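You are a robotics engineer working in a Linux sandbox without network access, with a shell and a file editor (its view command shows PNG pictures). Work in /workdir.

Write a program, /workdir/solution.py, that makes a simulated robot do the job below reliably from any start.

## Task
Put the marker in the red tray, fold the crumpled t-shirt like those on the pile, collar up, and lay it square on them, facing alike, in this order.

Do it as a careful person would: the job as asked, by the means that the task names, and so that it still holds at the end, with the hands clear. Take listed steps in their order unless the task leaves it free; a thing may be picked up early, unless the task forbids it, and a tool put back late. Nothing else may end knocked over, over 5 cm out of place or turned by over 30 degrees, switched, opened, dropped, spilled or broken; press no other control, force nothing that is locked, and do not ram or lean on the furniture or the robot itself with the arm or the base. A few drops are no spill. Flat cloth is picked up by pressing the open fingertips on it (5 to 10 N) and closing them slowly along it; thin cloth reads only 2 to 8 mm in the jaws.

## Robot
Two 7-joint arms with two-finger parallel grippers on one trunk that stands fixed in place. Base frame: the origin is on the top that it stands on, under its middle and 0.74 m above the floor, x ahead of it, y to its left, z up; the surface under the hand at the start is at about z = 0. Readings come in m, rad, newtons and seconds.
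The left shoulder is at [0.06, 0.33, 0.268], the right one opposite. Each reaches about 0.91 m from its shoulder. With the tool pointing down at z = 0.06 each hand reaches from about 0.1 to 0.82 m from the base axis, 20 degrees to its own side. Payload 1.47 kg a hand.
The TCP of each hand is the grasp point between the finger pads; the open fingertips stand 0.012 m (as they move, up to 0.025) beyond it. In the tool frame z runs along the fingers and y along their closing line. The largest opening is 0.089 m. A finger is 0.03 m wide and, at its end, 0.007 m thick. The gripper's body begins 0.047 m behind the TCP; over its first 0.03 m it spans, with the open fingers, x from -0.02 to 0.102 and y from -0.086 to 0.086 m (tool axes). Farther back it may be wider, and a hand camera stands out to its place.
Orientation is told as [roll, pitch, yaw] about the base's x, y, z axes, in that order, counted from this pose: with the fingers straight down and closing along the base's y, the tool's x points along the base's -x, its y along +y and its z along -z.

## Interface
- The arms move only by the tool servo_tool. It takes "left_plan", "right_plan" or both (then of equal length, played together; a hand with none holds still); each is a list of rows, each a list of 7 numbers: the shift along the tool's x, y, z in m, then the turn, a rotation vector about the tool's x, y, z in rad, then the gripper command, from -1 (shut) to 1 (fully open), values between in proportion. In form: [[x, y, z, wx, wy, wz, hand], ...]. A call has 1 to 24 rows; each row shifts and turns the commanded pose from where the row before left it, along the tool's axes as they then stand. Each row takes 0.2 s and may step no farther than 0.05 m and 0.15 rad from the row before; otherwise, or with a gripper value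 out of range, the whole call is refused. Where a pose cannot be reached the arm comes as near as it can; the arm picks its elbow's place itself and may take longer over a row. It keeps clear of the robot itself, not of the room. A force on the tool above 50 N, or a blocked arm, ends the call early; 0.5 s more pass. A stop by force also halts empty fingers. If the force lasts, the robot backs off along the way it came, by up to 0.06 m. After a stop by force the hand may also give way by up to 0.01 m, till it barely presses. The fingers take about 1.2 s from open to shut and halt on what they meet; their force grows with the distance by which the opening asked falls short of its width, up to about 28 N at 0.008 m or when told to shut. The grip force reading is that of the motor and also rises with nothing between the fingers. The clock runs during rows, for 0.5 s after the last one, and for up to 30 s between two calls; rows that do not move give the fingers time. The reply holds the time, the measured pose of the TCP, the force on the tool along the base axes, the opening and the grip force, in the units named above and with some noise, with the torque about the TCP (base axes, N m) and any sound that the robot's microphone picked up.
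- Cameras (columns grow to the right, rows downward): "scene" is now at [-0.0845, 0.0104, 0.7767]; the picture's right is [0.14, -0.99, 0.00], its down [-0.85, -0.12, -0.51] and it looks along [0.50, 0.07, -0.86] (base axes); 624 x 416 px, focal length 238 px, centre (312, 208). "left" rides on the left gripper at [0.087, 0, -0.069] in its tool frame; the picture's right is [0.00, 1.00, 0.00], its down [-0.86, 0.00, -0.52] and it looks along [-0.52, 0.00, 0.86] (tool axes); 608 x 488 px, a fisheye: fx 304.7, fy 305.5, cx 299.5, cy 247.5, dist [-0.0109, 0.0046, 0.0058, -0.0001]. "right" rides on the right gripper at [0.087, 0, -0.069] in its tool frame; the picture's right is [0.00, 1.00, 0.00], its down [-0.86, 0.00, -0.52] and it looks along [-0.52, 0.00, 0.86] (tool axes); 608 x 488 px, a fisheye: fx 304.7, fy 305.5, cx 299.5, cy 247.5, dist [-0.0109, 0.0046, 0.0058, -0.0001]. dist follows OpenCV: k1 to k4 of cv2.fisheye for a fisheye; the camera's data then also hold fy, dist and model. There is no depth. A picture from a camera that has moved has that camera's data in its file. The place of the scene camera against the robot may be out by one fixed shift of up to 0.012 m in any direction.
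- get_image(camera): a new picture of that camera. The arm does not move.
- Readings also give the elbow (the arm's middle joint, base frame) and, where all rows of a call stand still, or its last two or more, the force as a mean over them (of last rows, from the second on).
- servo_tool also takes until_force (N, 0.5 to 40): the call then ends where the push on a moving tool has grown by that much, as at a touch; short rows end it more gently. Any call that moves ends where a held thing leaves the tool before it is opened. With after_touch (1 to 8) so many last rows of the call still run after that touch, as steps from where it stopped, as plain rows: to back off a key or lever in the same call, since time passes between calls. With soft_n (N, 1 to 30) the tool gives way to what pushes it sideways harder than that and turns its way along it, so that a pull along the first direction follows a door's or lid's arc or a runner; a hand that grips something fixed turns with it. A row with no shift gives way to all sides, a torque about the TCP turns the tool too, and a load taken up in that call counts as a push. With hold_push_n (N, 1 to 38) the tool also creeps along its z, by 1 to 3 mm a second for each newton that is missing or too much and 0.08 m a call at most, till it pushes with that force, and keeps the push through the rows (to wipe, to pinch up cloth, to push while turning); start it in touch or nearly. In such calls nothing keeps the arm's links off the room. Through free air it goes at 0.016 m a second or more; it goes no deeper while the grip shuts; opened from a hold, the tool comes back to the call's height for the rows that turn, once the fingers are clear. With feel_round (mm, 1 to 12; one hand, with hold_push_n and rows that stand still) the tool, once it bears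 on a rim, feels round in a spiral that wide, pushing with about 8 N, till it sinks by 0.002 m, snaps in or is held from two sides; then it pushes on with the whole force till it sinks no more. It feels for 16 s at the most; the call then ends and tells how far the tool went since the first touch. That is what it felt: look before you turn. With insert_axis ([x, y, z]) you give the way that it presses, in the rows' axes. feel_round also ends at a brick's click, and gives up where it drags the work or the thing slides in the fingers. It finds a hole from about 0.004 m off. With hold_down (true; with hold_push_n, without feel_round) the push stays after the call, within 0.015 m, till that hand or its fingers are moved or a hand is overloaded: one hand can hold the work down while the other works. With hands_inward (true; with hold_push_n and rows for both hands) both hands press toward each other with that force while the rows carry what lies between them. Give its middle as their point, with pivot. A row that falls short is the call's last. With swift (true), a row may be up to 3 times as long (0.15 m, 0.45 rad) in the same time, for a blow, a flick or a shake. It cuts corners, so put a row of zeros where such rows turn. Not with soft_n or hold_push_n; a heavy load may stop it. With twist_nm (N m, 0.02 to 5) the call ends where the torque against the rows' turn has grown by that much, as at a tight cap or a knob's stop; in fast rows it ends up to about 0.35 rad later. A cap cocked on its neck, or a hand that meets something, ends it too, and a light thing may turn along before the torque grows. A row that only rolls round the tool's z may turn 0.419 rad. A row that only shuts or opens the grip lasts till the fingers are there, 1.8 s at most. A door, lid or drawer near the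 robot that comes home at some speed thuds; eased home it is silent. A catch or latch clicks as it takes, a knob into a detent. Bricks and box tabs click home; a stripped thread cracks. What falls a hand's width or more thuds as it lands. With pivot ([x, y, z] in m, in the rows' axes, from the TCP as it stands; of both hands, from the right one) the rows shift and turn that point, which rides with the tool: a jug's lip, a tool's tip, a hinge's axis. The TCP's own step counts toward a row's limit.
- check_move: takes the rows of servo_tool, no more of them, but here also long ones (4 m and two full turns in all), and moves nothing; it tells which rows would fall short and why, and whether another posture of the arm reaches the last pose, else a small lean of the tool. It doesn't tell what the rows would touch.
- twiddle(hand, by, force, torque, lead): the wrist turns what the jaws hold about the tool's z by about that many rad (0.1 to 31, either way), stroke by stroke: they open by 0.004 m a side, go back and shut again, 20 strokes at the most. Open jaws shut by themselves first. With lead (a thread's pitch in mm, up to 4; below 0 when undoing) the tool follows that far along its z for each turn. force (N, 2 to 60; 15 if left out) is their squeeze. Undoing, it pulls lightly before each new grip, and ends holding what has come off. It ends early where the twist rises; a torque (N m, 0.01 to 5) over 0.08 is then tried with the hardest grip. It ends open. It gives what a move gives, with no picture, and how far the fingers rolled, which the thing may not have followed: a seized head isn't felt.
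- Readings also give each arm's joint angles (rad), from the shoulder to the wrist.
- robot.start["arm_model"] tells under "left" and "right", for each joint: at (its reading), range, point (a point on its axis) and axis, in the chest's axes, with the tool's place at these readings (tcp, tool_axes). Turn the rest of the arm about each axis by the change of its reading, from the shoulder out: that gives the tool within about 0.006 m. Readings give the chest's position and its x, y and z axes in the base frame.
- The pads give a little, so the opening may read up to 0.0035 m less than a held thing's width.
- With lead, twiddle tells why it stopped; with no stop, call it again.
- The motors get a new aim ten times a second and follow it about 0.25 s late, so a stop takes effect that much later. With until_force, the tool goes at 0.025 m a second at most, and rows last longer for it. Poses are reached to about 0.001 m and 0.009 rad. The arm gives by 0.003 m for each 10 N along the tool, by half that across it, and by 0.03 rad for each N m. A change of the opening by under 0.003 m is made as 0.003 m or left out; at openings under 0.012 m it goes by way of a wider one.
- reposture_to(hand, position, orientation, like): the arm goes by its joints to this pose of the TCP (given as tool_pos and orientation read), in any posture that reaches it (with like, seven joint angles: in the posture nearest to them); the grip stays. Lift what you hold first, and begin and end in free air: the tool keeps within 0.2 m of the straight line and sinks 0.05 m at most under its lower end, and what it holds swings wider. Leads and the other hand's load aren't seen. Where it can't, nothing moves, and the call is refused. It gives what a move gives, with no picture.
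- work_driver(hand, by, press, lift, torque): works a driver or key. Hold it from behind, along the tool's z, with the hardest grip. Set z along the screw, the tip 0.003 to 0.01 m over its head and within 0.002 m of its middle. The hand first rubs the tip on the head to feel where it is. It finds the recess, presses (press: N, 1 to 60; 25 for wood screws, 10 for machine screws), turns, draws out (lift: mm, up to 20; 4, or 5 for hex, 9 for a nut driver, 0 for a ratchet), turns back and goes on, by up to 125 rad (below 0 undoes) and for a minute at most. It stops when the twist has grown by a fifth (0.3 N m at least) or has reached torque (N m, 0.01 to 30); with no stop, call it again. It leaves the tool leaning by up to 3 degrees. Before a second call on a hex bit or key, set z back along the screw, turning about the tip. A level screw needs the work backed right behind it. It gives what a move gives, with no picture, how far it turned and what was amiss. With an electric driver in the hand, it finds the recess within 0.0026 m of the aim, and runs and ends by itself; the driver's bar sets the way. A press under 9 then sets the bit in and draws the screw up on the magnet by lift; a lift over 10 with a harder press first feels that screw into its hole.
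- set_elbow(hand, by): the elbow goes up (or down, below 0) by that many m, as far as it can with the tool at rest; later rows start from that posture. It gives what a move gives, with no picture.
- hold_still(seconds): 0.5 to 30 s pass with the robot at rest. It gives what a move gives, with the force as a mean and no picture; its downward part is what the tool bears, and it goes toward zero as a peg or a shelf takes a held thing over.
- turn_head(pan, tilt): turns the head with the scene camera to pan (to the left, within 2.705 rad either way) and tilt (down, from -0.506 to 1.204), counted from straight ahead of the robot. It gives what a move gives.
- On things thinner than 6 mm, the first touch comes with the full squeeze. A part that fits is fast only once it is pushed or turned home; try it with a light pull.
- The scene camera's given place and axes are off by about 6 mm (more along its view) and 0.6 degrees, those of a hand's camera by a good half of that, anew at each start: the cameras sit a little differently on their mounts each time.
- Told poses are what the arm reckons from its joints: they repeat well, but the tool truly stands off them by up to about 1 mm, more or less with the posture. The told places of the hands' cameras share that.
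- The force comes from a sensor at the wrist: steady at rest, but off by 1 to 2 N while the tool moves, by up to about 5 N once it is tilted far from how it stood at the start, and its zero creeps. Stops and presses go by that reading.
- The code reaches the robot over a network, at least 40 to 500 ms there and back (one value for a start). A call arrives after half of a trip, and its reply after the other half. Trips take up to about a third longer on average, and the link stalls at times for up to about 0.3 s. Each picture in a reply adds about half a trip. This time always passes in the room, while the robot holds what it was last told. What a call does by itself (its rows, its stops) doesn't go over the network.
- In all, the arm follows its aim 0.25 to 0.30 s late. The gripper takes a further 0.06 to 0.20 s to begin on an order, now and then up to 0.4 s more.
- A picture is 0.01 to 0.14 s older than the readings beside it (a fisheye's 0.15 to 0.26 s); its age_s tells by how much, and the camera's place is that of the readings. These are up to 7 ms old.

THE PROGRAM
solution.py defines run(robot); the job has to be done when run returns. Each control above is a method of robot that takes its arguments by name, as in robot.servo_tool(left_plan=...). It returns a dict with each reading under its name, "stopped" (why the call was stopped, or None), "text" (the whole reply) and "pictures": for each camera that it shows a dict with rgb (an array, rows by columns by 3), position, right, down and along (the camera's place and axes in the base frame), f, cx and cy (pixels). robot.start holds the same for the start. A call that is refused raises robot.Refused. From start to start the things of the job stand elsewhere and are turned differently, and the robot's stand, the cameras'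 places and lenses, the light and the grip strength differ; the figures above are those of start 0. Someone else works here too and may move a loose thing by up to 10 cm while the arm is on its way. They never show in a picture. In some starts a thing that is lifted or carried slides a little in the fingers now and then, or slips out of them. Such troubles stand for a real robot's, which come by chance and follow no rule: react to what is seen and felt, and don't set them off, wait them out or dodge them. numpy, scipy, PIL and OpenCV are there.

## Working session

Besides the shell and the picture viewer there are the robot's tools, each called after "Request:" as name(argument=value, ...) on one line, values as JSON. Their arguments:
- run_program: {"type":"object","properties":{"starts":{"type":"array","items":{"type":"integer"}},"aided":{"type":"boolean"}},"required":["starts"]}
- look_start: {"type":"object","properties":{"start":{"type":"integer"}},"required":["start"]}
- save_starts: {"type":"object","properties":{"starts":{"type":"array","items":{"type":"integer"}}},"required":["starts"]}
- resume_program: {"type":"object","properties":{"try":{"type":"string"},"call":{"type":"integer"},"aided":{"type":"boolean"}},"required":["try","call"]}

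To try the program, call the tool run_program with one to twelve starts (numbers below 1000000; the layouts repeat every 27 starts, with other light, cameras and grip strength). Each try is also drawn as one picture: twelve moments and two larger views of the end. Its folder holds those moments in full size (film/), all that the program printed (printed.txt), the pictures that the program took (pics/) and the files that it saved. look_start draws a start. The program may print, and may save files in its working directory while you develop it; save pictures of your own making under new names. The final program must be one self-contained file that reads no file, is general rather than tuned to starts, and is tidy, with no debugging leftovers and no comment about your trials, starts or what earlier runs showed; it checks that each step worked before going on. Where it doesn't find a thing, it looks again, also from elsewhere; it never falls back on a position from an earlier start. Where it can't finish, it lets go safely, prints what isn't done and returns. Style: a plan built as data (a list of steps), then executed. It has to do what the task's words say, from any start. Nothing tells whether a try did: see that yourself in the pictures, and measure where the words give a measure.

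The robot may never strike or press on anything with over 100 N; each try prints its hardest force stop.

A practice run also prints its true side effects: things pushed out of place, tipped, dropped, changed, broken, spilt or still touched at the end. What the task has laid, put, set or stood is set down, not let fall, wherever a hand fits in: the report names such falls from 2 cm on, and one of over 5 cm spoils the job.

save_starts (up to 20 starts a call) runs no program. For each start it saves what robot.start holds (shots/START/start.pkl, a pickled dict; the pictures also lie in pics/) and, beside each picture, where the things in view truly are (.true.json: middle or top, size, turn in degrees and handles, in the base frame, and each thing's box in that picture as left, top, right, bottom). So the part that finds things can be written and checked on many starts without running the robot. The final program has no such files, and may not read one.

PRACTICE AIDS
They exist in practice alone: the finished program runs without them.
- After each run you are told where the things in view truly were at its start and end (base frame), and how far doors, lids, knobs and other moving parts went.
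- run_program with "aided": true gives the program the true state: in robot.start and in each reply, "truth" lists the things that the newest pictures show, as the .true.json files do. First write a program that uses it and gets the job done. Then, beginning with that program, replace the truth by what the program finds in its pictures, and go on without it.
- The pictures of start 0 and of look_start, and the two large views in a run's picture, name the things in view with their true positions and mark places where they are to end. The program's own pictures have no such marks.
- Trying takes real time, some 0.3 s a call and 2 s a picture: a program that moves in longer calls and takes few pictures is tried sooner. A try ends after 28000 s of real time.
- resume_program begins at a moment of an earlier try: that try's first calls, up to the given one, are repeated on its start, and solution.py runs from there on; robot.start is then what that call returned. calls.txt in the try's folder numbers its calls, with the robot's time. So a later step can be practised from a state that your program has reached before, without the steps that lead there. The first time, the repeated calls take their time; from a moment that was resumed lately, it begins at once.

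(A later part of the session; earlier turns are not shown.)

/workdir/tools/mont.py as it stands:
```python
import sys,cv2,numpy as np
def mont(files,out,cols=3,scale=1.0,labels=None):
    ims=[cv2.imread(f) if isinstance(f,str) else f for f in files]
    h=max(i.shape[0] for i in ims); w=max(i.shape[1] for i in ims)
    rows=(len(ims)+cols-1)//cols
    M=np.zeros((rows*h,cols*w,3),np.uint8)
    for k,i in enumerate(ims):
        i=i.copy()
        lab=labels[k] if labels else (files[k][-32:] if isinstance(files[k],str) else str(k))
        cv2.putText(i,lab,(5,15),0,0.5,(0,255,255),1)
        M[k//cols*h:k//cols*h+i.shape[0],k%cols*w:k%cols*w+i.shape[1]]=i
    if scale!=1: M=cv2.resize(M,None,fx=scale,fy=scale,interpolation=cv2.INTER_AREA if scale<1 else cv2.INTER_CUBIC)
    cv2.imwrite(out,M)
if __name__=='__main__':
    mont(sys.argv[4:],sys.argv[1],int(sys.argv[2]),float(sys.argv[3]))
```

```bash
cd /workdir && cat src/b_see.py
```

```text
# ---------------------------------------------------------------- seeing

CELL = 0.002
GRID_X = np.arange(-0.10, 0.76, CELL)
GRID_Y = np.arange(-0.50, 0.92, CELL)
GRID = np.stack(np.meshgrid(GRID_X, GRID_Y, indexing="ij"), axis=-1)
MAST = (GRID[..., 0] < 0.07) & (np.abs(GRID[..., 1]) < 0.25)


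def project(picture, points):
    """Pixel (column, row) of points in the base frame."""
    d = points - picture["position"]
    x, y, z = d @ picture["right"], d @ picture["down"], d @ picture["along"]
    if picture.get("model") == "fisheye":
        r = np.hypot(x, y) + 1e-9
        t = np.arctan2(r, z)
        scale = t * np.polyval([*picture["dist"][::-1], 1.0], t * t) / r
    else:
        scale = 1.0 / np.maximum(z, 1e-6)
    return (picture["cx"] + picture["f"] * scale * x,
            picture["cy"] + picture.get("fy", picture["f"]) * scale * y)


def disc(radius):
    n = 2 * int(round(radius / CELL)) + 1
    return cv2.getStructuringElement(cv2.MORPH_ELLIPSE, (n, n))


def morph(mask, operation, radius):
    return cv2.morphologyEx(mask.astype(np.uint8), operation, disc(radius)) > 0


def blobs(mask, least_area):
    """Connected parts of a mask, the largest first."""
    count, labels, stats, _ = cv2.connectedComponentsWithStats(mask.astype(np.uint8))
    order = sorted(range(1, count), key=lambda i: -stats[i, cv2.CC_STAT_AREA])
    return [labels == i for i in order if stats[i, cv2.CC_STAT_AREA] * CELL ** 2 >= least_area]


def sample(image, points):
    """Values of a map of the table at (x, y) points."""
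    cells = (np.asarray(points) - GRID[0, 0]) / CELL
    return ndimage.map_coordinates(image, np.moveaxis(cells, -1, 0), output=float, order=1, mode="nearest")


def outline(mask):
    """The outer boundary of a mask's largest part, as (x, y) points."""
    found = cv2.findContours(mask.astype(np.uint8), cv2.RETR_EXTERNAL, cv2.CHAIN_APPROX_NONE)[0]
    return max(found, key=cv2.contourArea)[:, 0, ::-1] * CELL + GRID[0, 0]


def long_axis(points):
    """Middle, heading, length and width of an elongated patch of points."""
    middle = points.mean(axis=0)
    spread, axes = np.linalg.eigh(np.cov((points - middle).T))
    return middle, heading_of(axes[:, 1]), *np.sqrt(12 * spread[::-1])


class Box:
    """A rectangle on the table; its length lies along `heading`."""

    def __init__(self, middle, heading, length=0.0, width=0.0):
        self.middle, self.heading = np.array(middle, float), heading
        self.length, self.width = length, width
        self.along, self.across = unit(heading), unit(heading + 90)

    @classmethod
    def around(cls, points, near=0.0):
        """The smallest box round the points, with its length within 45 degrees of `near`."""
        angle = cv2.minAreaRect((points * 1000).astype(np.float32))[2]
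        frame = cls((0, 0), nearest_turn(angle, near, 90))
        local = frame.local(points)
        low, high = local.min(axis=0), local.max(axis=0)
        return cls(frame.at(*(low + high) / 2), frame.heading, *(high - low))

    def at(self, along, across):
        return self.middle + along * self.along + across * self.across

    def local(self, points):
        return (np.asarray(points) - self.middle) @ np.array([self.along, self.across]).T

    def covers(self, points, margin=0.0):
        return np.all(np.abs(self.local(points)) <= np.array([self.length, self.width]) / 2 + margin, axis=-1)


class View:
    """A picture redrawn as a map of the level plane at `height`, with the table's colour taken out."""

    def __init__(self, picture, height=0.0):
        self.picture, self.height = picture, height
        rgb = np.asarray(picture["rgb"], np.float32)
        column, row = project(picture, np.dstack([GRID, np.full(GRID.shape[:2], height)]))
        self.seen = (column > 1) & (column < rgb.shape[1] - 2) & (row > 1) & (row < rgb.shape[0] - 2)
        if picture.get("model") == "fisheye":
            self.seen &= (np.hypot(column - picture["cx"], row - picture["cy"]) < 325) & (row < 420)
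        flat = cv2.remap(rgb, column.astype(np.float32), row.astype(np.float32), cv2.INTER_LINEAR)
        self.rgb = cv2.GaussianBlur(flat, (0, 0), 0.6) / self.white(rgb) + 1e-3
        red, green, blue = np.moveaxis(self.rgb, -1, 0)
        self.grey = self.rgb.mean(axis=-1)
        fingers = (self.grey < 0.3) & (blue < 1.2 * red) & (red < 1.4 * green) & (row > 240)
        self.seen &= ~morph(morph(fingers, cv2.MORPH_OPEN, 0.004), cv2.MORPH_DILATE, 0.006)
        self.blue = self.seen & (blue > 1.33 * red) & (blue > 1.15 * green) & (blue > 0.08)
        self.red = self.seen & (red > 1.7 * green) & (red > 1.7 * blue) & (green < 1.25 * blue) & (red > 0.2)
        warm = self.seen & (red > 1.35 * blue) & (green > 1.15 * blue) & (red > 0.3)
        self.yellow = warm & (green > 0.74 * red) & (green > 1.6 * blue)
        self.orange = warm & (green < 0.78 * red) & ~self.red

    @staticmethod
    def white(rgb):
        """The colour of the bright, nearly grey things in a picture: the table and the arms."""
        pixels = rgb[::4, ::4].reshape(-1, 3)
        pixels = pixels[(pixels.min(axis=1) > 0.72 * pixels.max(axis=1)) & (pixels.min(axis=1) > 40)]
        if len(pixels) < 100:
            return np.full(3, 180.0, np.float32)
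        light = pixels.sum(axis=1)
        return np.median(pixels[light >= np.percentile(light, 60)], axis=0)

    def cloth(self, edge):
        """Where cloth lies this side of the table's far edge, print included."""
        mask = morph(self.blue & (GRID[..., 0] < edge) & ~MAST, cv2.MORPH_OPEN, CELL)
        printed = morph(mask, cv2.MORPH_CLOSE, 0.02) & morph(self.orange, cv2.MORPH_DILATE, 0.07)
        return ndimage.binary_fill_holes(mask | printed)


def find_table_edge(view):
    """The x of the table's far edge: the farthest straight step from a bright top down to the floor."""
    neutral = view.rgb.min(axis=-1)
    step = np.zeros_like(neutral)
    step[3:-3] = neutral[:-6] - neutral[6:]
    bright = np.roll(neutral, 3, axis=0) > 0.6
    usable = morph(view.seen, cv2.MORPH_ERODE, 0.01) & (np.abs(GRID[..., 1] - 0.2) < 0.5)
    votes = (np.clip(step, 0, 0.3) * (bright & usable)).sum(axis=1) * (GRID_X > 0.3)
    votes = ndimage.uniform_filter1d(votes, 3)
    if votes.max() * CELL < 0.03:
        return None
    peak = np.flatnonzero(votes > 0.6 * votes.max())[-1]
    near = slice(peak - 8, peak + 4)
    return float(np.average(GRID_X[near], weights=votes[near] ** 2))


MARKER_LENGTH, MARKER_RADIUS, MARKER_CAP = 0.13, 0.01, 0.038


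def find_marker(picture):
    """The marker as a Box: its yellow cap, and the way in which a barrel leads off from that."""
    view = View(picture, MARKER_RADIUS)
    for cap in blobs(morph(view.yellow, cv2.MORPH_OPEN, CELL), 2.5e-4):
        middle, axis, length, width = long_axis(GRID[cap])
        if not (length < 0.06 and 0.012 < width < 0.035):
            continue
        light = np.minimum(view.rgb[..., 2], 1.3)
        best = None
        for heading in np.concatenate([axis + np.arange(-30, 31), axis + np.arange(150, 211)]):
            frame = Box(middle, heading)
            along, across = np.meshgrid(np.arange(0.026, 0.104, 0.003), np.arange(-0.015, 0.0151, 0.0015))
            strip = sample(light, frame.at(along[..., None], across[..., None]))
            slope = np.median(np.diff(strip, axis=0), axis=1)
            barrel = np.percentile(strip[7:14], 20)
            score = np.abs(slope).sum() * min(barrel, 0.7) ** 2
            if best is None or score > best[0]:
                best = score, frame
        frame = best[1]
        return Box(frame.at((MARKER_LENGTH - MARKER_CAP) / 2, 0), frame.heading, MARKER_LENGTH, 2 * MARKER_RADIUS)
    return None


TRAY_RIM = 0.025


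def find_tray(picture):
    view = View(picture, 0.8 * TRAY_RIM)
    for part in blobs(morph(view.red, cv2.MORPH_CLOSE, 0.006), 0.008):
        if (morph(part, cv2.MORPH_DILATE, 0.004) & ~view.seen).any():
            continue
        points = cv2.convexHull(GRID[part].astype(np.float32))[:, 0]
        return Box.around(points, long_axis(GRID[part])[1])
    return None


def find_prints(view):
    """Each chest print as a Box at its orange bar, heading from the collar toward the hem."""
    prints = []
    letters = view.seen & (view.rgb.min(axis=-1) > 0.45) & ~view.orange
    letters &= morph(view.blue, cv2.MORPH_CLOSE, 0.014)
    for bar in blobs(morph(view.orange & morph(view.blue, cv2.MORPH_CLOSE, 0.02), cv2.MORPH_CLOSE, 0.004), 4e-4):
        middle, axis, length, width = long_axis(GRID[bar])
        if length < 0.07 or width > 0.03:
            continue
        sides = [Box(middle + 0.03 * unit(axis + turn), axis + turn, 0.04, length) for turn in (90, -90)]
        collar_side = max(sides, key=lambda side: (letters & side.covers(GRID)).sum())
        prints.append(Box(middle, nearest_turn(collar_side.heading + 180, 0), width, length))
    return prints


PILE_HEIGHT = 0.04


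def find_pile(picture, edge):
    """The pile as a Box heading from its collar toward its fold, and its print."""
    view = View(picture, 0.8 * PILE_HEIGHT)
    cloth = view.cloth(edge)
    for core in blobs(morph(cloth, cv2.MORPH_OPEN, 0.05), 0.07):
        marks = [mark for mark in find_prints(View(picture, PILE_HEIGHT)) if sample(core, [mark.middle])[0] > 0.5]
        if not marks:
            continue
        rough = Box.around(GRID[core], marks[0].heading)
        if core.sum() * CELL ** 2 < 0.85 * rough.length * rough.width:
            continue
        local = rough.local(GRID[cloth & rough.covers(GRID, 0.035)])
        ends = np.percentile(local[np.abs(local[:, 1]) < rough.width / 2 - 0.02, 0], [0.1, 99.7])
        middle = rough.at(ends.mean(), 0)
        pile = Box(middle, rough.heading, ends[1] - ends[0], rough.width)
        if not (pile.covers(GRID, 0.005) & ~view.seen).any():
            return pile, marks[0]
    return None


def find_heap(picture, edge, pile):
    """The crumpled shirt: its mask and the print on it."""
    view = View(picture, 0.012)
    parts = blobs(view.cloth(edge) & ~pile.covers(GRID, 0.02), 0.02)
    marks = [mark for mark in find_prints(view) if parts and sample(parts[0], [mark.middle])[0] > 0.5]
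    return (parts[0], marks[0]) if marks else None


def sleeve_grip(heap, mark, from_tip):
    """On the heap, the sleeve leads off sideways from the print. Gives a spot just inside its upper edge,
    that edge's heading toward the cuff, and the heading from the print toward the sleeve."""
    border = outline(heap)
    sideways = mark.local(border)[:, 1]
    out = mark.across * np.sign(sideways.max() + sideways.min())
    tip = border[np.argmax(border @ (out - 0.5 * mark.along))]
    ring = border[np.abs(np.linalg.norm(border - tip, axis=1) - from_tip) < CELL]
    on_edge = ring[np.argmin(ring @ mark.along)]
    heading = heading_of(tip - on_edge)
    inward = max(unit(heading + 90), unit(heading - 90), key=lambda v: v @ mark.along)
    return on_edge + 0.016 * inward, heading, heading_of(out)


def corner_grip(cloth, toward, inset=0.028):
    """A spot just inside the corner of a mask that lies farthest along `toward`, and the way it points."""
    points = GRID[cloth]
    reach = points @ toward
    tip = points[reach > reach.max() - 0.006].mean(axis=0)
    heading = heading_of(tip - points[np.linalg.norm(points - tip, axis=1) < 0.06].mean(axis=0))
    return tip - inset * unit(heading), heading


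# Half of a flat t-shirt's outline, from the neck to the hem: (down from the collar, out from the middle).
CUT = np.array([(0.022, 0.0), (0.016, 0.045), (0.0, 0.077), (0.012, 0.090), (0.048, 0.215), (0.138, 0.383),
                (0.282, 0.320), (0.265, 0.262), (0.675, 0.250)])
SHIRT_LENGTH = CUT[-1, 0]


def along_polyline(corners, spacing=0.008):
    return np.concatenate([np.linspace(a, b, max(2, int(np.linalg.norm(b - a) / spacing)), endpoint=False)
                           for a, b in zip(corners, corners[1:])])


class Silhouette:
    """The cloth seen in several pictures, and those parts of its border that lie against the bare table."""

    def __init__(self, pictures, edge, pile, height=0.004):
        views = [View(picture, height) for picture in pictures]
        nearness = [view.seen / np.linalg.norm(GRID - view.picture["position"][:2], axis=-1).clip(0.01)
                    for view in views]
        best = np.argmax(nearness, axis=0)
        self.cloth = np.choose(best, [view.cloth(edge) for view in views])
        self.known = np.any([view.seen for view in views], axis=0) & (GRID[..., 0] < edge - 0.004) & ~MAST
        if pile is not None:
            self.known &= ~pile.covers(GRID, 0.025)
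        self.cloth &= self.known
        bare = self.known & ~self.cloth
        self.depth = CELL * (ndimage.distance_transform_edt(~bare) - ndimage.distance_transform_edt(~self.cloth))

    def fit(self, model, guess, reach=0.1, turn=12):
        """Where an outline given in a Box's own axes lies near that Box, and the share of it that matches."""
        def placed(pose):
            return Box(pose[:2], pose[2]).at(model[:, :1], model[:, 1:])

        def misses(pose):
            points = placed(pose)
            return sample(self.depth, points) * sample(self.known, points)

        worth = self.known * (np.exp(-(self.depth / 0.008) ** 2) - 0.35)
        shifts = np.mgrid[-reach:reach:0.007, -reach:reach:0.007].reshape(2, -1).T
        best = -np.inf
        for heading in guess.heading + np.arange(-turn, turn + 1, 2.0):
            scores = sample(worth, placed([*guess.middle, heading]) + shifts[:, None]).sum(axis=1)
            if scores.max() > best:
                best, pose = scores.max(), np.array([*guess.middle + shifts[scores.argmax()], heading])
        play = np.array([0.01, 0.01, 2.5])
        pose = optimize.least_squares(misses, pose, loss="soft_l1", f_scale=0.003, x_scale=play,
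                                      bounds=(pose - play, pose + play)).x
        visible = sample(self.known, placed(pose)) > 0.9
        match = np.mean(np.abs(misses(pose))[visible] < 0.012) if visible.sum() >= 20 else 0.0
        return Box(pose[:2], pose[2]), match

    def border(self, frame, stations, side):
        """How far from the frame's axis the cloth ends on one side, at each station; NaN where it is not seen."""
        steps = np.arange(0, 0.45, CELL / 2)
        found = []
        for station in stations:
            ray = frame.at(station, side * steps[:, None])
            end = np.argmax(sample(self.cloth, ray) < 0.5)
            found.append(steps[end] if end > 0 and sample(self.known, ray[end + 3:end + 4]).all() else np.nan)
        return np.array(found)


def straight_line(stations, values):
    """A line through values that may have gaps and strays, as a function; None with too few of them."""
    good = np.isfinite(values)
    if good.sum() < 6:
        return None
    stations, values = stations[good], values[good]
    first, second = np.triu_indices(len(values), 3)
    slope = np.median((values[second] - values[first]) / (stations[second] - stations[first]))
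    return np.poly1d([slope, np.median(values - slope * stations)])
```

```bash
cd /workdir && cat dev/hook.py dev/x4.py tools/build.py tools/st.py tools/lg.sh tools/o.py tools/m.py; ls runs; ls runs/015*; ls v
```

```text
# ======== development hooks
import time, json, pickle, base64, traceback, builtins
np.set_printoptions(precision=4, suppress=True, linewidth=200)
def log(*a):
    with open('log.txt', 'a') as f: builtins.print(*a, file=f)
def print(*a):
    log('PRINT', *a); builtins.print(*a)
class Spy:
    def __init__(s, robot):
        s.r = robot; s.start = robot.start; s.Refused = robot.Refused; s.n = FIRST_CALL; s.t0 = time.time()
    def __getattr__(s, name):
        f = getattr(s.r, name)
        def call(**kw):
            r = f(**kw); s.n += 1
            if name == 'get_image':
                c = r['pictures'][kw['camera']]; tag = 'c%03d_%s' % (s.n, kw['camera'])
                cv2.imwrite(tag + '.png', c['rgb'][:, :, ::-1])
                json.dump({k: (v.tolist() if hasattr(v, 'tolist') else v) for k, v in c.items() if k != 'rgb'}, open(tag + '.json', 'w'))
                log('[%d] pic' % s.n, tag, c.get('age_s'))
                for t in r.get('truth', []) or []:
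                    if isinstance(t, dict) and 'own_corners' in t: log('      TRUTH', {k: v for k, v in t.items() if k in ('own_corners', 'neck', 'top_z')})
            elif 'left_tool_pos' in r:
                log('[%d] %s rows=%s t=%.1f real=%.0f %s' % (s.n, name, len(kw.get('left_plan') or kw.get('right_plan') or []), r['clock'], time.time() - s.t0, (r['stopped'] or '')[:150]))
                for h in HANDS:
                    if h + '_plan' in kw or kw.get('hand') == h:
                        log('     ', h[0], r[h + '_tool_pos'], np.round(np.degrees(r[h + '_orientation'])).tolist(), 'F', r[h + '_contact_force'], 'w', r[h + '_gripper_width'], 'q', np.round(r[h + '_joint angles'], 2).tolist(), 'E', r[h + '_elbow'][0] if h + '_elbow' in r else '')
            return r
        return call
_note = Hands.note
def note(self, reply):
    before = dict(self.state); out = _note(self, reply)
    for h in HANDS:
        if before[h] is not self.state[h] and not reply['stopped']: log('   SHORT', h, before[h], self.state[h])
    return out
Hands.note = note
def plain(v):
    if isinstance(v, Box): return ('Box', v.middle.tolist(), float(v.heading), float(v.length), float(v.width))
    if isinstance(v, np.ndarray): return ('np', v.tolist()) if v.size < 100 else None
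    if isinstance(v, dict): return {k: plain(x) for k, x in v.items()}
    if isinstance(v, (np.floating, np.integer)): return float(v)
    return v if isinstance(v, (int, float, str, type(None))) else None
def unplain(v):
    if isinstance(v, tuple): return Box(*v[1:]) if v[0] == 'Box' else np.array(v[1])
    if isinstance(v, dict): return {k: unplain(x) for k, x in v.items()}
    return v
def snapshot(job, spy, name):
    log('STATE', spy.n, name, repr((plain({k: v for k, v in vars(job).items() if k != 'hands'}), plain(job.hands.state))))
def run(robot):
    spy = Spy(robot); job = Job(spy)
    if STATE:
        vars(job).update(unplain(STATE[0])); job.hands.state = {h: (job.hands.measured(h, v[1], job.hands.state[h][6]) if v[0] == 'yaw' else unplain(v)) for h, v in STATE[1].items()}
    try:
        for step in STEPS:
            snapshot(job, spy, step.__name__); step(job)
        snapshot(job, spy, 'end')
    except Exception:
        print(traceback.format_exc()[-600:])

def lay_open(self):
    hands = self.hands
    right = hands.tip("right")[1] + 0.025; left = right + 0.538
    hands.move({"left": At((self.edge + 0.06, left), 0.075), "right": At((self.edge + 0.06, right), 0.055)},
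               {"left": At((0.36, left), 0.075), "right": At((0.30, right + 0.005), 0.055, 150)},
               {"left": At((0.30, left - 0.005), 0.055), "right": At((0.24, right + 0.015), 0.045, 185)})
    hands.picture("scene"); hands.picture("left"); hands.picture("right")
    hands.move({"left": At(grip=0.05)})
    hands.picture("left")
    hands.move({"left": At((0.25, left - 0.015), 0.06)}, {"left": At((0.23, left - 0.015), 0.12)}, {"left": At((0.27, left - 0.02), 0.2)}, speed=0.15)
    hands.picture("left"); hands.picture("scene")
STEPS = [lay_open]
# usage: build.py [try call [extra.py]]  -> solution.py with hooks
import sys,re,glob
src=''.join(open(f).read() for f in sorted(glob.glob('src/*.py')))
a=sys.argv[1:]; extra=[x for x in a if x.endswith('.py')]; a=[x for x in a if not x.endswith('.py')]
tail='\nSTATE=None\nFIRST_CALL=0\nSTEPS=PLAN\n'
if a:
    line=[l for l in open('runs/%s/log.txt'%a[0]) if l.startswith('STATE %s '%a[1])][-1]
    _,n,name,st=line.split(' ',3)
    if len(a)>2: name=a[2]
    tail='\nSTATE=%s\nFIRST_CALL=%s\nSTEPS=PLAN[([s.__name__ for s in PLAN]+["end"]).index("%s"):]\n'%(st.strip(),n,name)
open('solution.py','w').write(src+open('dev/hook.py').read()+tail+''.join(open(e).read() for e in extra))
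compile(open('solution.py').read(),'s','exec')
# st.py run call fromstate  -> append a STATE line for `call`, hands taken from the readings (yaw near given values)
import sys,re
run,call,frm=sys.argv[1:4]
l=[x for x in open('/workdir/runs/%s/log.txt'%run) if x.startswith('STATE %s '%frm)][0]
_,_,name,st=l.split(' ',3); st=eval(st)
st[1]['left']=('yaw',float(sys.argv[4])); st[1]['right']=('yaw',float(sys.argv[5]))
open('/workdir/runs/%s/log.txt'%run,'a').write('STATE %s %s %r\n'%(call,name,st))
#!/bin/bash
# lg.sh run from_call
awk -v n=$2 '/^\[[0-9]+\]/{k=substr($1,2)+0} k>=n' runs/$1/log.txt | sed -E 's/^(STATE [0-9]+ [a-z_]+).*/\1/; s/stopped in row ([0-9]+) \(([a-z]+) hand\): the force on the tool changed.*/TOUCH/; s/servo_tool //; s/^ +/ /; s/, /,/g; s/ q \[[^]]*\]//' | awk '!(/TRUTH/ && $0==p){print} /TRUTH/{p=$0}' | cut -c1-190
import sys; sys.path.insert(0,'tools')
from vis import *
# usage: o.py z res x0 x1 y0 y1 cols files...
z,res=float(sys.argv[1]),float(sys.argv[2]); box=[float(a) for a in sys.argv[3:7]]; cols=int(sys.argv[7]); fs=sys.argv[8:]
def br(i): return np.clip(255*(i/255.)**0.7,0,255).astype(np.uint8)
mont([br(ortho(load(f),z,res=res,box=box)) for f in fs],'v/m1.png',cols,1,labels=[f[-32:] for f in fs])
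import sys,cv2; sys.path.insert(0,'/workdir/tools')
from mont import mont
mont([(255*(cv2.imread(f)[:430]/255.)**0.7).astype('uint8') for f in sys.argv[3:]],'/workdir/v/a.png',int(sys.argv[1]),float(sys.argv[2]),[f[-30:] for f in sys.argv[3:]])
003_start3
004_start3
005_start11
005_start14
005_start24
005_start3
006_start14
007_start14
008_start14
009_start14
009_start6
010_start14
010_start6
011_start14
012_start14
013_start6
014_start14
014_start4
015_start14
c035_scene.json
c035_scene.png
c036_left.json
c036_left.png
c037_right.json
c037_right.png
c039_left.json
c039_left.png
c041_left.json
c041_left.png
c042_scene.json
c042_scene.png
calls.txt
film
film.png
log.txt
pics
printed.txt
solution.py
a.png
b.png
m1.png
m2.png
m3.png
```

```bash
cd /workdir && ls runs/014_start14 | head -80; bash tools/lg.sh 014_start14 20 | head -90
```

```text
c003_left.json
c003_left.png
c004_right.json
c004_right.png
c005_left.json
c005_left.png
c007_left.json
c007_left.png
c013_right.json
c013_right.png
c018_left.json
c018_left.png
c021_right.json
c021_right.png
c026_left.json
c026_left.png
c034_scene.json
c034_scene.png
c037_right.json
c037_right.png
c039_right.json
c039_right.png
c041_right.json
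c041_right.png
c043_scene.json
c043_scene.png
c046_left.json
c046_left.png
c047_right.json
c047_right.png
c055_left.json
c055_left.png
c056_right.json
c056_right.png
c062_scene.json
c062_scene.png
c063_left.json
c063_left.png
c064_right.json
c064_right.png
c068_left.json
c068_left.png
c069_right.json
c069_right.png
c075_right.json
c075_right.png
c077_right.json
c077_right.png
c079_right.json
c079_right.png
c082_left.json
c082_left.png
calls.txt
film
film.png
log.txt
pics
printed.txt
solution.py
[20] rows=12 t=36.2 real=51 
 r [0.3769,-0.0414,0.4054] [0.0,6.0,180.0] F [-0.3,-0.1,0.0] w 0.0888 E 0.028
[21] pic c021_right 0.17
 TRUTH {'top_z': 0.055,'own_corners': [[0.428,-0.099,0.01],[0.367,0.095,0.001],[0.333,0.195,0.02],[0.362,-0.111,0.006]],'neck': [0.324,0.108,0.002]}
[22] rows=9 t=39.8 real=57 
 r [0.3071,-0.0469,0.0557] [-0.0,0.0,134.0] F [-0.2,0.2,-0.3] w 0.0396 E 0.107
[23] rows=2 t=42.1 real=76 TOUCH
 r [0.3078,-0.0468,0.0263] [-0.0,0.0,134.0] F [-0.6,-0.1,2.3] w 0.0396 E 0.147
[24] rows=2 t=48.1 real=160 
 r [0.3089,-0.0455,0.0268] [-0.0,0.0,134.0] F [0.7,0.5,4.1] w 0.0041 E 0.1469
STATE 24 take_hem
[25] rows=8 t=51.1 real=201 
 l [0.512,0.1006,0.2257] [0.0,0.0,150.0] F [0.1,-0.1,0.0] w 0.0405 E 0.136
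 r [0.1944,-0.1022,0.1543] [14.0,4.0,134.0] F [1.2,0.5,-0.8] w 0.0041 E -0.072
[26] pic c026_left 0.202
 TRUTH {'top_z': 0.152,'own_corners': [[0.454,-0.134,0.012],[0.361,0.055,0.001],[0.305,0.141,0.021],[0.211,-0.166,0.103]],'neck': [0.309,0.047,0.002]}
PRINT hem spot [ 0.4492 -0.1028] -55.12987673596153
[27] rows=8 t=54.4 real=243 
 l [0.4491,-0.1018,0.0553] [0.0,0.0,144.0] F [-0.1,-0.1,0.1] w 0.0405 E 0.1898
[28] rows=2 t=56.6 real=270 TOUCH
 l [0.4497,-0.1023,0.0281] [-0.0,0.0,144.0] F [-0.2,0.0,2.0] w 0.0405 E 0.1982
[29] rows=2 t=62.4 real=356 
 l [0.4498,-0.1023,0.029] [-0.0,0.0,144.0] F [-0.2,0.0,3.7] w 0.0064 E 0.1971
STATE 29 spread
[30] rows=22 t=67.6 real=431 
 l [0.5173,0.3909,0.5529] [12.0,1.0,-90.0] F [-0.1,-3.6,-0.6] w 0.006 E 0.1209
 r [0.5143,-0.163,0.5534] [-15.0,2.0,120.0] F [-0.3,3.6,-0.2] w 0.0043 E 0.1271
[31] rows=9 t=70.0 real=463 
 l [0.6859,0.485,0.4236] [19.0,4.0,-89.0] F [0.2,-2.3,-0.3] w 0.006 E 0.225
 r [0.682,-0.0705,0.4228] [-24.0,-3.0,106.0] F [-0.9,2.5,0.6] w 0.0041 E 0.223
PRINT tension 2.4 0.5461111111111112
[32] set_elbow rows=0 t=70.9 real=472 
 l [0.6857,0.4853,0.4226] [19.0,4.0,-89.0] F [0.4,-3.0,-0.8] w 0.006 E 0.2258
[33] set_elbow rows=0 t=71.8 real=480 
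 r [0.6821,-0.0696,0.4219] [-24.0,-3.0,106.0] F [-0.6,2.6,0.0] w 0.0041 E 0.224
[34] pic c034_scene 0.054
 TRUTH {'top_z': 0.421,'own_corners': [[0.697,0.516,0.398],[0.72,0.515,-0.014],[0.649,0.027,-0.192],[0.711,-0.076,0.348]],'neck': [0.686,-0.109,0.154]}
[35] rows=16 t=75.8 real=531 
 l [0.3818,0.494,0.0977] [0.0,-0.0,-90.0] F [-0.4,-1.8,-0.4] w 0.0052 E 0.0559
 r [0.2995,-0.0479,0.0789] [-1.0,-0.0,95.0] F [0.4,2.5,0.4] w 0.0041 E 0.073
[36] rows=5 t=77.4 real=560 
 l [0.233,0.5012,0.1862] [-16.0,-15.0,-88.0] F [-0.7,-1.7,0.1] w 0.0052 E -0.0582
 r [0.1714,-0.0456,0.2135] [3.0,9.0,85.0] F [1.0,2.9,-0.7] w 0.0041 E -0.0501
STATE 36 draw_in
[37] pic c037_right 0.155
 TRUTH {'top_z': 0.211,'own_corners': [[0.226,0.522,0.152],[0.553,0.506,0.014],[0.594,-0.034,-0.09],[0.203,-0.071,0.148]],'neck': [0.298,-0.12,0.007]}
PRINT near side [ 0.2936 -0.1414] 87.34876526960268 1.0
PRINT pulls {'left': np.float64(0.01059390830349749),'right': np.float64(0.0400940913981615)}
[38] rows=1 t=78.5 real=579 
 l [0.227,0.5025,0.1893] [-17.0,-16.0,-88.0] F [-0.6,-2.9,0.3] w 0.0052 E -0.0589
 r [0.1469,-0.045,0.2276] [3.0,12.0,85.0] F [1.4,3.1,-0.7] w 0.0041 E -0.0559
[39] pic c039_right 0.156
 TRUTH {'top_z': 0.225,'own_corners': [[0.22,0.522,0.155],[0.533,0.498,0.013],[0.594,-0.047,-0.062],[0.179,-0.071,0.163]],'neck': [0.268,-0.12,0.013]}
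PRINT near side [ 0.2635 -0.1447] 86.17986947808905 1.0
PRINT pulls {'left': np.float64(0.0),'right': np.float64(0.01251329000696172)}
[40] rows=1 t=79.6 real=594 
 l [0.2269,0.5016,0.1901] [-17.0,-16.0,-88.0] F [-0.5,-2.4,0.2] w 0.0052 E -0.0591
 r [0.1396,-0.0441,0.2326] [2.0,12.0,85.0] F [1.6,3.2,-0.8] w 0.0041 E -0.0559
[41] pic c041_right 0.181
 TRUTH {'top_z': 0.229,'own_corners': [[0.22,0.522,0.155],[0.532,0.496,0.014],[0.592,-0.048,-0.059],[0.173,-0.072,0.169]],'neck': [0.266,-0.122,0.019]}
PRINT near side [ 0.2613 -0.1462] 86.28668515556797 1.0
PRINT pulls {'left': np.float64(0.0),'right': np.float64(0.010228143703363668)}
STATE 41 fold_near_side
[42] rows=10 t=82.6 real=642 
 l [0.2292,0.4981,0.0831] [-8.0,-8.0,-90.0] F [-0.2,-2.4,0.7] w 0.0052 E -0.061
 r [0.2302,-0.0544,0.0555] [0.0,0.0,85.0] F [0.1,2.6,0.3] w 0.0041 E 0.0399
[43] pic c043_scene 0.047
 TRUTH {'top_z': 0.08,'own_corners': [[0.228,0.523,0.051],[0.532,0.497,0.014],[0.591,-0.047,-0.057],[0.226,-0.058,0.005]],'neck': [0.266,-0.128,0.002]}
[44] rows=1 t=84.4 real=667 
 l [0.2286,0.4978,0.0833] [-8.0,-8.0,-90.0] F [-0.4,0.2,0.8] w 0.0496 E -0.062
 r [0.2306,-0.0556,0.0551] [0.0,-0.0,85.0] F [0.2,0.1,0.4] w 0.0496 E 0.039
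[45] rows=20 t=89.1 real=689 
 l [0.4009,0.4421,0.4436] [0.0,2.0,180.0] F [0.3,0.0,-0.5] w 0.0496 E -0.004
 r [0.3783,-0.0305,0.445] [0.0,3.0,180.0] F [0.0,0.2,0.3] w 0.0496 E 0.0699
STATE 45 fold_far_side
[46] pic c046_left 0.21
 TRUTH {'top_z': 0.068,'own_corners': [[0.239,0.47,0.052],[0.522,0.495,0.011],[0.59,-0.05,-0.059],[0.227,-0.062,0.006]],'neck': [0.267,-0.132,0.002]}
[47] pic c047_right 0.17
PRINT far side [ 0.2674 -0.1571] 86.98211883503832 0.9340659340659341 [0.1314 0.0808] [0.2696 0.2509]
[48] rows=15 t=93.5 real=696 
 l [0.536,0.4655,0.0681] [-0.0,0.0,-93.0] F [0.1,-0.2,0.2] w 0.0405 E 0.2148
 r [0.5432,-0.0274,0.0686] [0.0,0.0,87.0] F [0.1,-0.1,0.2] w 0.0405 E 0.2339
[49] rows=3 t=96.1 real=713 TOUCH
 l [0.5366,0.466,0.0266] [-0.0,0.0,-93.0] F [0.2,-0.7,2.1] w 0.0405 E 0.24
[50] rows=3 t=99.0 real=739 TOUCH
 r [0.5441,-0.0267,0.0258] [0.0,-0.0,87.0] F [0.2,0.6,1.8] w 0.0405 E 0.25
[51] rows=2 t=104.9 real=820 
 l [0.5369,0.4664,0.0275] [-0.0,0.0,-93.0] F [-0.1,-0.1,3.0] w 0.0024 E 0.239
 r [0.5433,-0.0265,0.0263] [-0.0,-0.0,87.0] F [-0.3,0.1,3.5] w 0.0043 E 0.2489
[52] rows=12 t=107.9 real=865 
```

View /workdir/runs/014_start14/film.png

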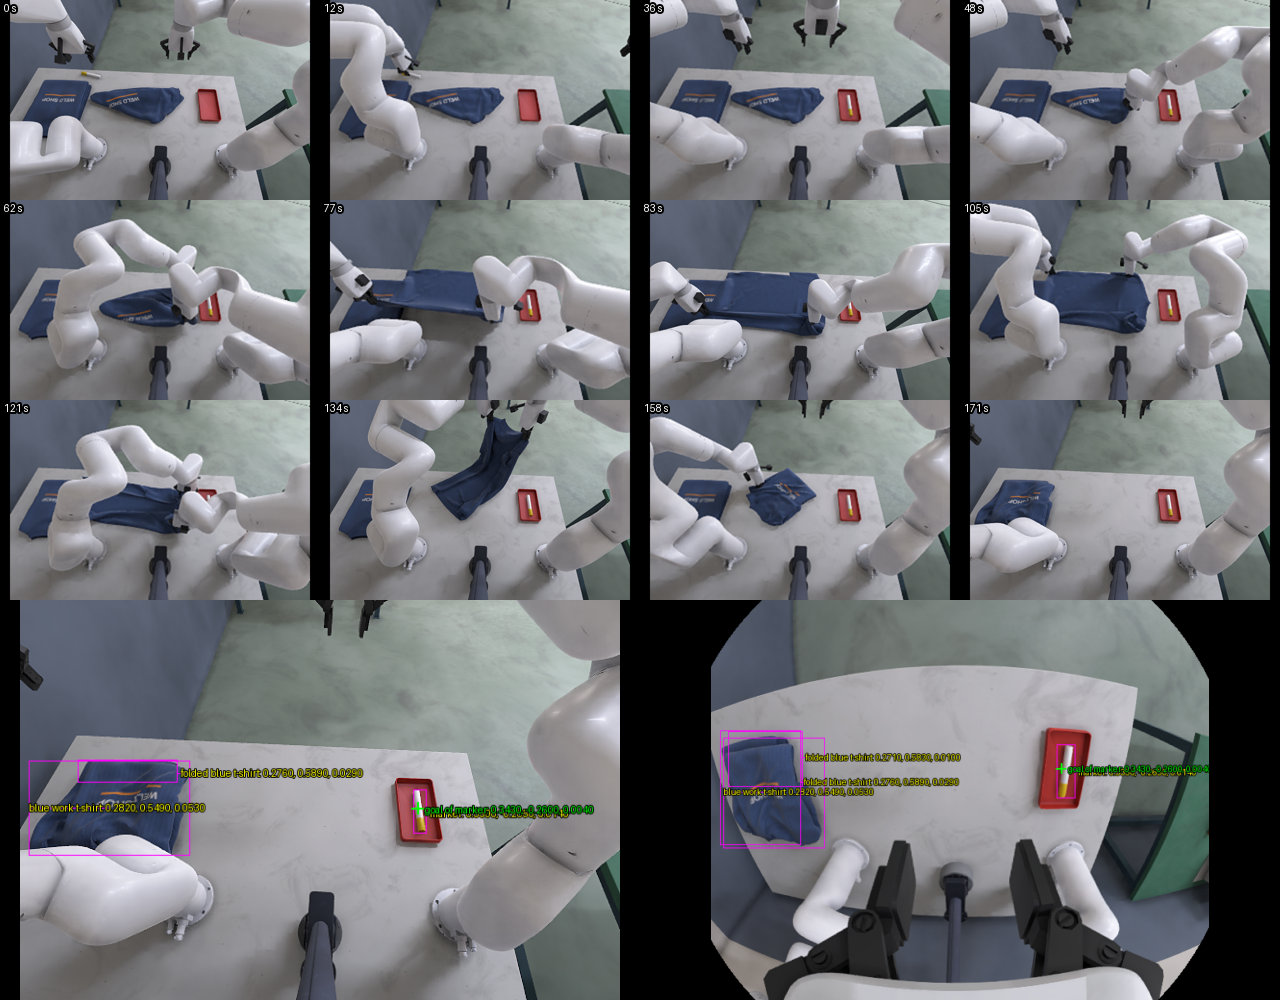

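```bash
cd /workdir && python3 tools/o.py 0.012 0.0008 0.15 0.6 -0.2 0.48 1 runs/014_start14/c021_right.png && cat tools/t3.py tools/vis.py | head -70
```

```text
import sys,time,glob; sys.path.insert(0,'/workdir/tools')
import vis
exec(''.join(open(f).read() for f in sorted(glob.glob('/workdir/src/*.py'))))
np.set_printoptions(precision=3,suppress=True,linewidth=200)
L=lambda r,*n:[vis.load('/workdir/runs/%s/%s.png'%(r,x)) for x in n]
PA=Box((0.283,0.589),1,0.343,0.279); PC=Box((0.333,0.639),1,0.343,0.279)
import json,cv2,numpy as np,sys,os
sys.path.insert(0,os.path.dirname(__file__))
from mont import mont
def load(png):
    c=json.load(open(png[:-4]+'.json'))
    c={k:(np.array(v) if isinstance(v,list) else v) for k,v in c.items()}
    c['rgb']=cv2.imread(png)[:,:,::-1].copy()
    return c
def project(c,P):
    d=np.asarray(P,float)-c['position']
    x,y,z=d@c['right'],d@c['down'],d@c['along']
    if c.get('model')=='fisheye':
        r=np.hypot(x,y)+1e-12; t=np.arctan2(r,z); k=c['dist']
        td=t*(1+k[0]*t**2+k[1]*t**4+k[2]*t**6+k[3]*t**8)
        return np.stack([c['cx']+c['f']*td*x/r,c['cy']+c['fy']*td*y/r],-1)
    z=np.maximum(z,1e-6)
    return np.stack([c['cx']+c['f']*x/z,c['cy']+c['f']*y/z],-1)
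X0,X1,Y0,Y1=-0.1,0.7,-0.45,0.85
def ortho(c,z=0.0,res=0.00125,grid=True,box=None):
    x0,x1,y0,y1=box or (X0,X1,Y0,Y1)
    xs=np.arange(x1,x0,-res); ys=np.arange(y1,y0,-res)
    P=np.stack(list(np.meshgrid(xs,ys,indexing='ij'))+[np.full((len(xs),len(ys)),z)],-1)
    uv=project(c,P).astype(np.float32)
    im=cv2.remap(c['rgb'][:,:,::-1],uv[...,0],uv[...,1],cv2.INTER_CUBIC)
    im=np.ascontiguousarray(im)
    if grid:
        o=im.copy()
        for x in np.arange(np.ceil(x0*10)/10,x1,0.1):
            r=int(round((x1-x)/res)); cv2.line(o,(0,r),(im.shape[1],r),(0,255,0),1); cv2.putText(im,'%.1f'%x,(2,r-2),0,0.4,(0,255,255),1);cv2.putText(o,'%.1f'%x,(2,r-2),0,0.4,(0,255,255),1)
        for y in np.arange(np.ceil(y0*10)/10,y1,0.1):
            r=int(round((y1-y)/res)); cv2.line(o,(r,0),(r,im.shape[0]),(0,255,0),1); cv2.putText(im,'%.1f'%y,(r+2,im.shape[0]-4),0,0.4,(0,255,255),1);cv2.putText(o,'%.1f'%y,(r+2,im.shape[0]-4),0,0.4,(0,255,255),1)
        im=cv2.addWeighted(im,0.75,o,0.25,0)
    return im
if __name__=='__main__':
    out,cols,z=sys.argv[1],int(sys.argv[2]),float(sys.argv[3])
    fs=sys.argv[4:]
    mont([ortho(load(f),z,res=0.00125*(1 if len(fs)<3 else 1.4 if cols<3 else 2.1)) for f in fs],out,cols,1,labels=[f[-32:] for f in fs])
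```

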